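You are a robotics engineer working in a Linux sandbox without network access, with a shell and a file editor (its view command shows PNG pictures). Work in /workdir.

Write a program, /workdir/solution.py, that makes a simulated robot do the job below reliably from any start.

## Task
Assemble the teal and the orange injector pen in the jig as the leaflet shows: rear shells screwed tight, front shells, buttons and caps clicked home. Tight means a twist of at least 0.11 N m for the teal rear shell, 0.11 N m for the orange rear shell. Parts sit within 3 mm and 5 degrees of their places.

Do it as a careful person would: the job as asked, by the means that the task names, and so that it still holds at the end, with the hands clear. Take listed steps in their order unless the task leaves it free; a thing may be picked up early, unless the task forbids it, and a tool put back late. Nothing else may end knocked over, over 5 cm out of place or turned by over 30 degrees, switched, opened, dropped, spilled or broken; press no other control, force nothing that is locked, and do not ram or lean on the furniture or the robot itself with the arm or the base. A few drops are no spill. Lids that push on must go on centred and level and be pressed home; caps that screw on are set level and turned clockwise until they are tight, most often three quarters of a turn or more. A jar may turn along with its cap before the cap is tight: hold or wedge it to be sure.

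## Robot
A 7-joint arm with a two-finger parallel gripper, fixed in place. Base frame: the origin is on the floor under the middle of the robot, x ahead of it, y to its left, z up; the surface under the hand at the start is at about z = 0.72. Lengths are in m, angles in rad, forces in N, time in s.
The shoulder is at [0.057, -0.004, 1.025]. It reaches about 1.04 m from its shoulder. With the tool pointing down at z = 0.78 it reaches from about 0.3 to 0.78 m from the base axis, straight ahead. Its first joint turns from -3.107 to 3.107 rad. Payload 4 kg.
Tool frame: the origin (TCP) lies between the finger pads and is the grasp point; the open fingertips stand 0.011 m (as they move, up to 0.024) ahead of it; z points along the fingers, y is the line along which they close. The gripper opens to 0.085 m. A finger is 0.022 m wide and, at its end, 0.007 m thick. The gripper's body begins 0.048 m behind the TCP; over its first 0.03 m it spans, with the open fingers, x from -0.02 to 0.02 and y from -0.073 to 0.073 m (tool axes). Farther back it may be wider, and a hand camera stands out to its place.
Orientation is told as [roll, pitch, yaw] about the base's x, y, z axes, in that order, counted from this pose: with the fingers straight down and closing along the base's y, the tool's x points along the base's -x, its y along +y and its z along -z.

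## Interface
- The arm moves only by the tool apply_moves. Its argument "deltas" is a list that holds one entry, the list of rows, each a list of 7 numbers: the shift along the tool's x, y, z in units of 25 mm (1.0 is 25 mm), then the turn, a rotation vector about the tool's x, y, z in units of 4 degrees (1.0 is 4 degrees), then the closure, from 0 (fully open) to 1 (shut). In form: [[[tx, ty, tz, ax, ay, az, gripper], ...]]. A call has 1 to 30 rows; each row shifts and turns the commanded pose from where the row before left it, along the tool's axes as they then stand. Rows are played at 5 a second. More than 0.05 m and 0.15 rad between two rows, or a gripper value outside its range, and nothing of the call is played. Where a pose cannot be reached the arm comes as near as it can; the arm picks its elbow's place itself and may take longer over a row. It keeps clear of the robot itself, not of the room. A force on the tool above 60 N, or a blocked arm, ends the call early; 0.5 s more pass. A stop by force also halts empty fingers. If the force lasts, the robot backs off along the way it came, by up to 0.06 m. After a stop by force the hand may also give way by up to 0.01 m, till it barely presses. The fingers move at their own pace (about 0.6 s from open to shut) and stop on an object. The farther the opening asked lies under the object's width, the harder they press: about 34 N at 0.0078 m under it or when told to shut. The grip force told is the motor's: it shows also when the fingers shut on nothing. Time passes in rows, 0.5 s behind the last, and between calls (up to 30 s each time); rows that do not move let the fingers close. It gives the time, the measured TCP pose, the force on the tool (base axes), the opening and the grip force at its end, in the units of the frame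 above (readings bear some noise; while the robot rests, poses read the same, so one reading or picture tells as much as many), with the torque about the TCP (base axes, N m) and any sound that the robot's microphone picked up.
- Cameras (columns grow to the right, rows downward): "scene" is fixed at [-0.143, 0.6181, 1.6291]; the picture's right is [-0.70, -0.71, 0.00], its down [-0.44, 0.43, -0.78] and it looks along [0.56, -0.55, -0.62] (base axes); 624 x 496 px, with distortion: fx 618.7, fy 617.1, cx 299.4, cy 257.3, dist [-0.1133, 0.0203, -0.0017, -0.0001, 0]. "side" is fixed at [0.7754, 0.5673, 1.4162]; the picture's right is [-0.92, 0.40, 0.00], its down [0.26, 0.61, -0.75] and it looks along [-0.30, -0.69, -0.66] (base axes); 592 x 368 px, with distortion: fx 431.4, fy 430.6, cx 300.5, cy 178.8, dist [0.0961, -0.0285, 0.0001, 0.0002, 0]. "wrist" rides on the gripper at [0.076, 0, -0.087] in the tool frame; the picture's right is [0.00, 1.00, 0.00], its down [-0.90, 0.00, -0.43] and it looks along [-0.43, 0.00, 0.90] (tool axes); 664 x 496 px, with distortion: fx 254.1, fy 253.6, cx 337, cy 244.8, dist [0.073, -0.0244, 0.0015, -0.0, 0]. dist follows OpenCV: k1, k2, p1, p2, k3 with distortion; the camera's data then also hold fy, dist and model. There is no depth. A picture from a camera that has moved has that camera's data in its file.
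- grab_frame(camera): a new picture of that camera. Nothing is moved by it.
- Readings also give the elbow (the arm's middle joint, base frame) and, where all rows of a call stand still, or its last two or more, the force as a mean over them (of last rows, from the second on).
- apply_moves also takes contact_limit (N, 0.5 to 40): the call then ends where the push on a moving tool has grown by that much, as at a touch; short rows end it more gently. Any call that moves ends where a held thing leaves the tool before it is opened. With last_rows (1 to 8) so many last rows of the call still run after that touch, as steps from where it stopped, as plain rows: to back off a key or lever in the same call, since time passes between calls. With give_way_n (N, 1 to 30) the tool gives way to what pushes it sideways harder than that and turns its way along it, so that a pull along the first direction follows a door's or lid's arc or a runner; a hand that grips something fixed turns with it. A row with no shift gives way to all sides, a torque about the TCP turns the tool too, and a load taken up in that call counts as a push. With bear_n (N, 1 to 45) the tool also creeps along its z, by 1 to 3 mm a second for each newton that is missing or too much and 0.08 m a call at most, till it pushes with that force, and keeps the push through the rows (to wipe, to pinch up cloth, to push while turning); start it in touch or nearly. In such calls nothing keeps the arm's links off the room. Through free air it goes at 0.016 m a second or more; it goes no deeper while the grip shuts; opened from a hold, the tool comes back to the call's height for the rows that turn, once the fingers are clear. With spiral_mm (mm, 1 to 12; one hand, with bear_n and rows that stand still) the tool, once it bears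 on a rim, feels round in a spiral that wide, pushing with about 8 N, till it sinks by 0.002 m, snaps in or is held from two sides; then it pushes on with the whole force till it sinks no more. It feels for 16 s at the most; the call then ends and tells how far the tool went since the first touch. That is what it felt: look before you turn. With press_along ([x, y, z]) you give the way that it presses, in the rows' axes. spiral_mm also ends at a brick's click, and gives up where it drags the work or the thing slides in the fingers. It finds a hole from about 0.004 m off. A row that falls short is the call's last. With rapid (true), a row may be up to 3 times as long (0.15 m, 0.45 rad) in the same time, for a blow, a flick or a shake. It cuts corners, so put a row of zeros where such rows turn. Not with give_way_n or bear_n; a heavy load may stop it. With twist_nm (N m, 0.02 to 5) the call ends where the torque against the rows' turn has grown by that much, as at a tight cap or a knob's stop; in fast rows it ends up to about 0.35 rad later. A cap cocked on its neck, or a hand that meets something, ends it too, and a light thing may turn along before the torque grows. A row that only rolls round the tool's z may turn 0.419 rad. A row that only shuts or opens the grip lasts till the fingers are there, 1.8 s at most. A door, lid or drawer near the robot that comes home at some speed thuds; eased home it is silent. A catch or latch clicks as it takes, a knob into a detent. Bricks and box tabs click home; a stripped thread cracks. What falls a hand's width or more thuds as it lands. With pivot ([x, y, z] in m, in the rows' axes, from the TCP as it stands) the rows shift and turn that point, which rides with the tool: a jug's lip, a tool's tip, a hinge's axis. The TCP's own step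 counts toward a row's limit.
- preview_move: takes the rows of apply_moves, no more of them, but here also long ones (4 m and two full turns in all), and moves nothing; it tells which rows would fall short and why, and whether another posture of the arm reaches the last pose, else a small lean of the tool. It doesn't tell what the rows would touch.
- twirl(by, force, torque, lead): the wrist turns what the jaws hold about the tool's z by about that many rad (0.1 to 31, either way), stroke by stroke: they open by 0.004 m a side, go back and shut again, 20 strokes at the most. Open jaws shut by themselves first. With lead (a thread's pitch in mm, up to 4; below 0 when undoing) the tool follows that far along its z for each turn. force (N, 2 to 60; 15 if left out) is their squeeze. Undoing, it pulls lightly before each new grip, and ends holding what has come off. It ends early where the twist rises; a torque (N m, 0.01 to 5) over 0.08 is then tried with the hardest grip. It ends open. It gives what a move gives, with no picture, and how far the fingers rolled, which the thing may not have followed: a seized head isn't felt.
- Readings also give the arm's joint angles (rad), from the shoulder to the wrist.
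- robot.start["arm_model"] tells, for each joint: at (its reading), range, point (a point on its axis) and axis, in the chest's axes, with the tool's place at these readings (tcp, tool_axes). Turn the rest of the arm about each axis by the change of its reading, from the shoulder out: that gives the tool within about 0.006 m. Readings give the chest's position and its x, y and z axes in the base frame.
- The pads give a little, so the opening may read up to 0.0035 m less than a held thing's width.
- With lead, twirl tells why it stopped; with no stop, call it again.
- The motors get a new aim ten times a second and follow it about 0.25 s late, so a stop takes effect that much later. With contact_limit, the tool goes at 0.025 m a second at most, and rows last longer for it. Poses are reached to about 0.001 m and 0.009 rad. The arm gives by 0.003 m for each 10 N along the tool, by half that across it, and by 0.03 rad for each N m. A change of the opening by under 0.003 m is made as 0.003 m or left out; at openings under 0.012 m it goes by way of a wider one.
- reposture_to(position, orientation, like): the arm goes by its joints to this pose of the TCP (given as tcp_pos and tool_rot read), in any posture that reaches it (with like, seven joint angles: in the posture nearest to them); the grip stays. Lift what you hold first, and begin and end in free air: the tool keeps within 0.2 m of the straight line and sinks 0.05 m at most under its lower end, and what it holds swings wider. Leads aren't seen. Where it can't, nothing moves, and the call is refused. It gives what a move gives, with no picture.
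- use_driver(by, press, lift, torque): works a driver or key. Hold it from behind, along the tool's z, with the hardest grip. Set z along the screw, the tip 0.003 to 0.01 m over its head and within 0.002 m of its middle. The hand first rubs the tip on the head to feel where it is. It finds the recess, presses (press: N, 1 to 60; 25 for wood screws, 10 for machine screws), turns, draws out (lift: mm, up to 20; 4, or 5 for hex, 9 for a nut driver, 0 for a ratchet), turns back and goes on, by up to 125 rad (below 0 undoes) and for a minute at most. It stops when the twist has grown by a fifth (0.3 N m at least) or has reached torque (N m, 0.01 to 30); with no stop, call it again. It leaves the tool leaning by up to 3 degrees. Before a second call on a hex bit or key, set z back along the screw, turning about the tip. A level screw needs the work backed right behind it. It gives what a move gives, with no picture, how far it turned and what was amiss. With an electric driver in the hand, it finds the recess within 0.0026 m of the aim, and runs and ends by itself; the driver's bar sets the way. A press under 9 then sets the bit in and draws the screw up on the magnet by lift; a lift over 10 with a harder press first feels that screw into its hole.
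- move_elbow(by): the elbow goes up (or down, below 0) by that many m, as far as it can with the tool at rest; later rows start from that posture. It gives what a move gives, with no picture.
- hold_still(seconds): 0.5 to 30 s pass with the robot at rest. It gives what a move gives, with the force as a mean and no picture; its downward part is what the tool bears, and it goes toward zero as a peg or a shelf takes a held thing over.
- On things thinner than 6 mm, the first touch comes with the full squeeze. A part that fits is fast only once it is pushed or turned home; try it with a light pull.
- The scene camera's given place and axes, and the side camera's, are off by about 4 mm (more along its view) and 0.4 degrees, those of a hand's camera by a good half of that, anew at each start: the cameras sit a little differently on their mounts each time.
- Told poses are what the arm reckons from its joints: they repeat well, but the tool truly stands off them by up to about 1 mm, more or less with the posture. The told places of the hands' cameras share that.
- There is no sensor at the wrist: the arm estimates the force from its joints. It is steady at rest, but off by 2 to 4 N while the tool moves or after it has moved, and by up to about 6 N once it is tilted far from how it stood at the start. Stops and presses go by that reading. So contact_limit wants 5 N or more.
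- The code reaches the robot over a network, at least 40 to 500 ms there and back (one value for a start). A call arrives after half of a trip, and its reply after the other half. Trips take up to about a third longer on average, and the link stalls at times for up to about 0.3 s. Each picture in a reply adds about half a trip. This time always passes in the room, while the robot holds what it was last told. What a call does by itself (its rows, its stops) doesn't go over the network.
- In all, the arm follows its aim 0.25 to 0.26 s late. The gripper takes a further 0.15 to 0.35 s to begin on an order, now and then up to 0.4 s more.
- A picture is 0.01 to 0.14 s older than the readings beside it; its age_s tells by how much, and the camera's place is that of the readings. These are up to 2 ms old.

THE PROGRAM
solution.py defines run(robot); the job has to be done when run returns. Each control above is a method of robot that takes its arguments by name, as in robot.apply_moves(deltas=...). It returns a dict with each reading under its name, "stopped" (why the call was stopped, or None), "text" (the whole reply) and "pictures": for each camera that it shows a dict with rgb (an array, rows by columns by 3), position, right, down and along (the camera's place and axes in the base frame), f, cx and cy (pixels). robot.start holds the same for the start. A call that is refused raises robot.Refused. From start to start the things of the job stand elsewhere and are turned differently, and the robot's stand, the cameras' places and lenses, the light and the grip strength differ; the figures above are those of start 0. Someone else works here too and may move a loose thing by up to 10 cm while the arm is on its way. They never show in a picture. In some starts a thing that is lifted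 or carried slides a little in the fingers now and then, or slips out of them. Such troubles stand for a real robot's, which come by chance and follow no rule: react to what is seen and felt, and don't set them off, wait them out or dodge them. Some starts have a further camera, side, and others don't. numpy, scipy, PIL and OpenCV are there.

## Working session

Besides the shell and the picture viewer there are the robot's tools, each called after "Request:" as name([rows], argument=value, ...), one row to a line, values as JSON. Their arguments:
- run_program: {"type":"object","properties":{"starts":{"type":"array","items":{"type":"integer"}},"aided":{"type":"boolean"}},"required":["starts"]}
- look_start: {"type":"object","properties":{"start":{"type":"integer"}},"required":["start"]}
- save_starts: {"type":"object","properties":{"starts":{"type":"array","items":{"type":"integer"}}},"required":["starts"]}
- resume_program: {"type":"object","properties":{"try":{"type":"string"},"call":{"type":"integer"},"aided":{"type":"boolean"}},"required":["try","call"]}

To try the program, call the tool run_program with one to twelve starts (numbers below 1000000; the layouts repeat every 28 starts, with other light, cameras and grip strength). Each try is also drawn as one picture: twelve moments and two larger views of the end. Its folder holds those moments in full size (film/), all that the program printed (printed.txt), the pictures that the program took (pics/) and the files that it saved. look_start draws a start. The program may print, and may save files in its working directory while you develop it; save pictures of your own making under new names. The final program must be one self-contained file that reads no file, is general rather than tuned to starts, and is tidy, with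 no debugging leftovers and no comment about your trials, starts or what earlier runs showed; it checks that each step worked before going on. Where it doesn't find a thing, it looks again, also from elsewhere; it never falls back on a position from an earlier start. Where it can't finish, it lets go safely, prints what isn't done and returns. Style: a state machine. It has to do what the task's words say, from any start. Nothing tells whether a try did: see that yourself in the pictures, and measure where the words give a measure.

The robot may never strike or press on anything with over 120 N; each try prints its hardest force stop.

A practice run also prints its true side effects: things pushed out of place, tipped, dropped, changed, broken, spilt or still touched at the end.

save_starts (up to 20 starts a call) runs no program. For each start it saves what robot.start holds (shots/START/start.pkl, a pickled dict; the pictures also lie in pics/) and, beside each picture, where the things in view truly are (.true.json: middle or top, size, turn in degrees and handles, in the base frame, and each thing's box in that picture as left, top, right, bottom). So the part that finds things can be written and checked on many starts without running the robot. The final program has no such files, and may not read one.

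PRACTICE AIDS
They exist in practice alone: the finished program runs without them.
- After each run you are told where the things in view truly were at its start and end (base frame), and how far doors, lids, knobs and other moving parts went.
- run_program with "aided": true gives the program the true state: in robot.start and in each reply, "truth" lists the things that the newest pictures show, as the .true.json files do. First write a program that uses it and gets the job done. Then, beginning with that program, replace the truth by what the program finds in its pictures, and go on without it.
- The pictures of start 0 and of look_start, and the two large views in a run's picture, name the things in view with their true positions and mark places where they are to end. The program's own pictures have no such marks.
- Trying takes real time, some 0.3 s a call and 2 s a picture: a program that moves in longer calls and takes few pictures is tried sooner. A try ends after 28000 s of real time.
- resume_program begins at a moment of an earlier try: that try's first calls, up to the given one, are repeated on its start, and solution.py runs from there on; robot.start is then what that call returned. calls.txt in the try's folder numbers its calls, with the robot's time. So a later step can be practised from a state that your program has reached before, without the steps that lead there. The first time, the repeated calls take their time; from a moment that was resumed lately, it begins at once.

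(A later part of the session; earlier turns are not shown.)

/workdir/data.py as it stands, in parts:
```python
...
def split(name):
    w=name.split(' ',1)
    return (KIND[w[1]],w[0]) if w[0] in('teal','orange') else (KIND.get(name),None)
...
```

```bash
cd /workdir; d=runs/042_start591735; grep -n "reposture" $d/calls.txt; python3 - <<'E'
import glob,cv2,numpy as np
d='/workdir/runs/042_start591735'
L=[l.split() for l in open(d+'/calls.txt')]
k=[i for i,l in enumerate(L) if l[3].startswith('reposture')][1]
n=sum(l[3].startswith('grab') for l in L[:k])
fs=sorted(glob.glob(d+'/pics/*_wrist.png'),key=lambda f:int(f.split('/')[-1].split('_')[0]))[1:]
print(n,len(fs),sum(l[3].startswith('grab') for l in L))
# pictures right after the drop that show the part being picked up again
sel=[fs[n-2],fs[n-1]]+[fs[n+j] for j in (19,21,23,25)]
ims=[]
for f in sel:
    im=cv2.resize(cv2.imread(f),None,fx=0.7,fy=0.7,interpolation=cv2.INTER_AREA); cv2.putText(im,f.split('/')[-1][:3],(5,20),0,0.7,(0,0,255),2); ims.append(im)
cv2.imwrite('/workdir/v/s591735.png',np.vstack([np.hstack(ims[i:i+3]) for i in range(0,len(ims),3)]))
E
md5sum solution.py final_v8.py runs/042_start591735/solution.py
```

```text
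1:1 3.5 s reposture_to
296:296 440.1 s reposture_to
88 169 169
74390fb333a66dc5d268964d65850ce4  solution.py
74390fb333a66dc5d268964d65850ce4  final_v8.py
74390fb333a66dc5d268964d65850ce4  runs/042_start591735/solution.py
```

View /workdir/v/s591735.png

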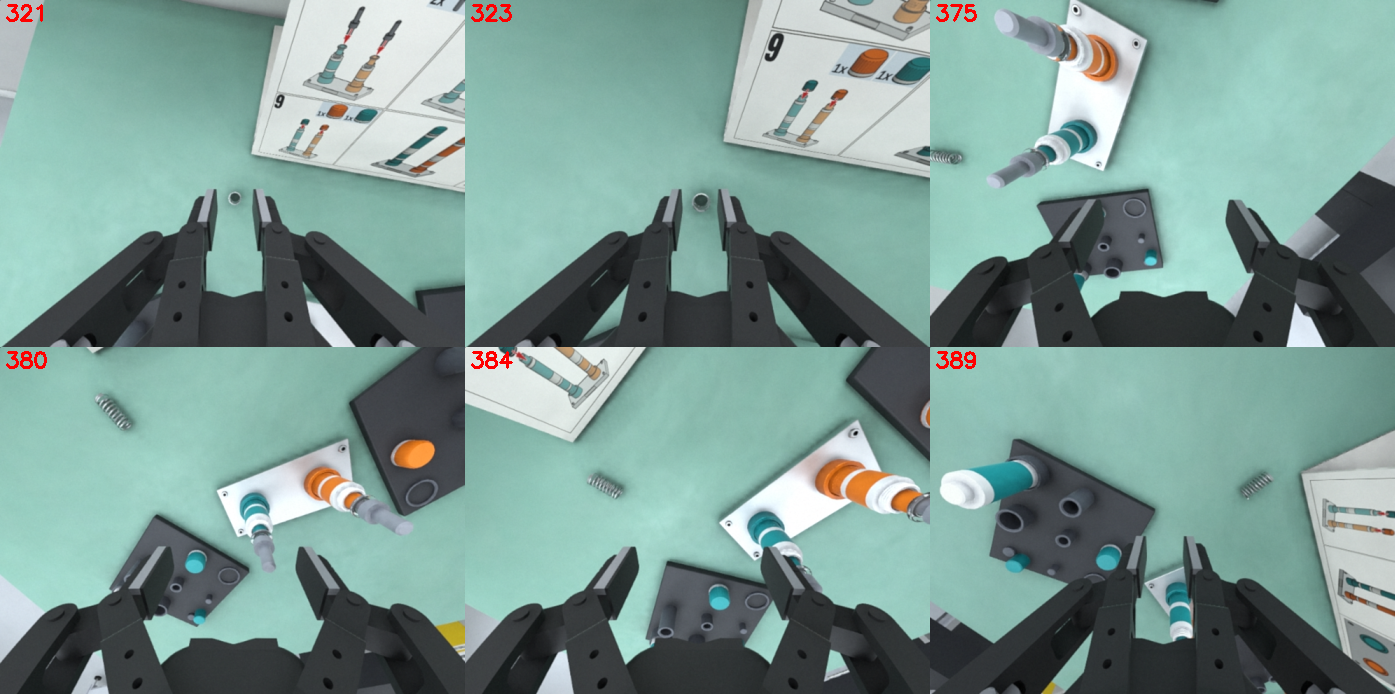

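View /workdir/runs/042_start591735/film.png

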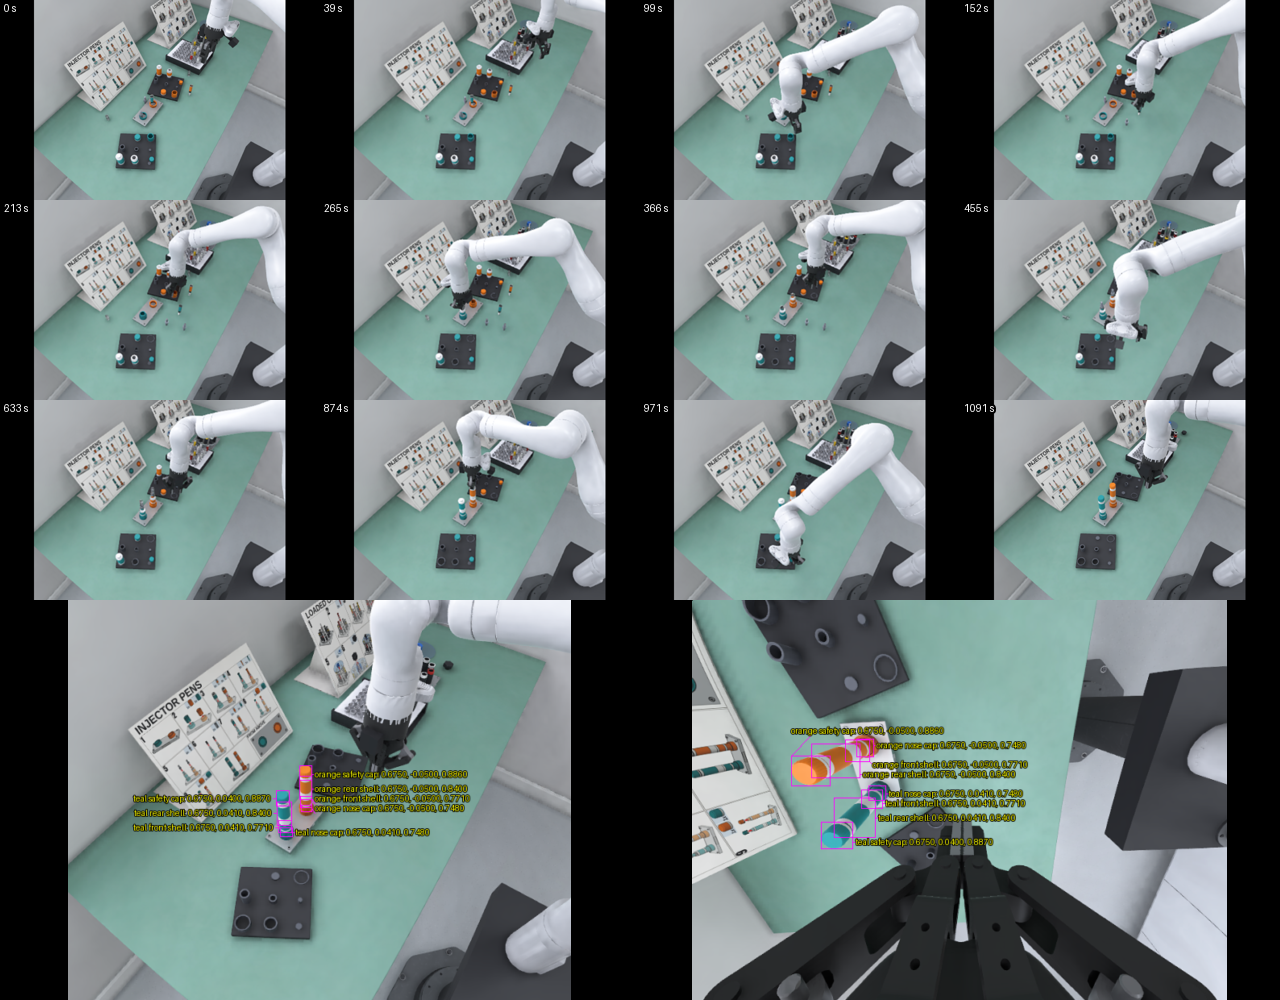

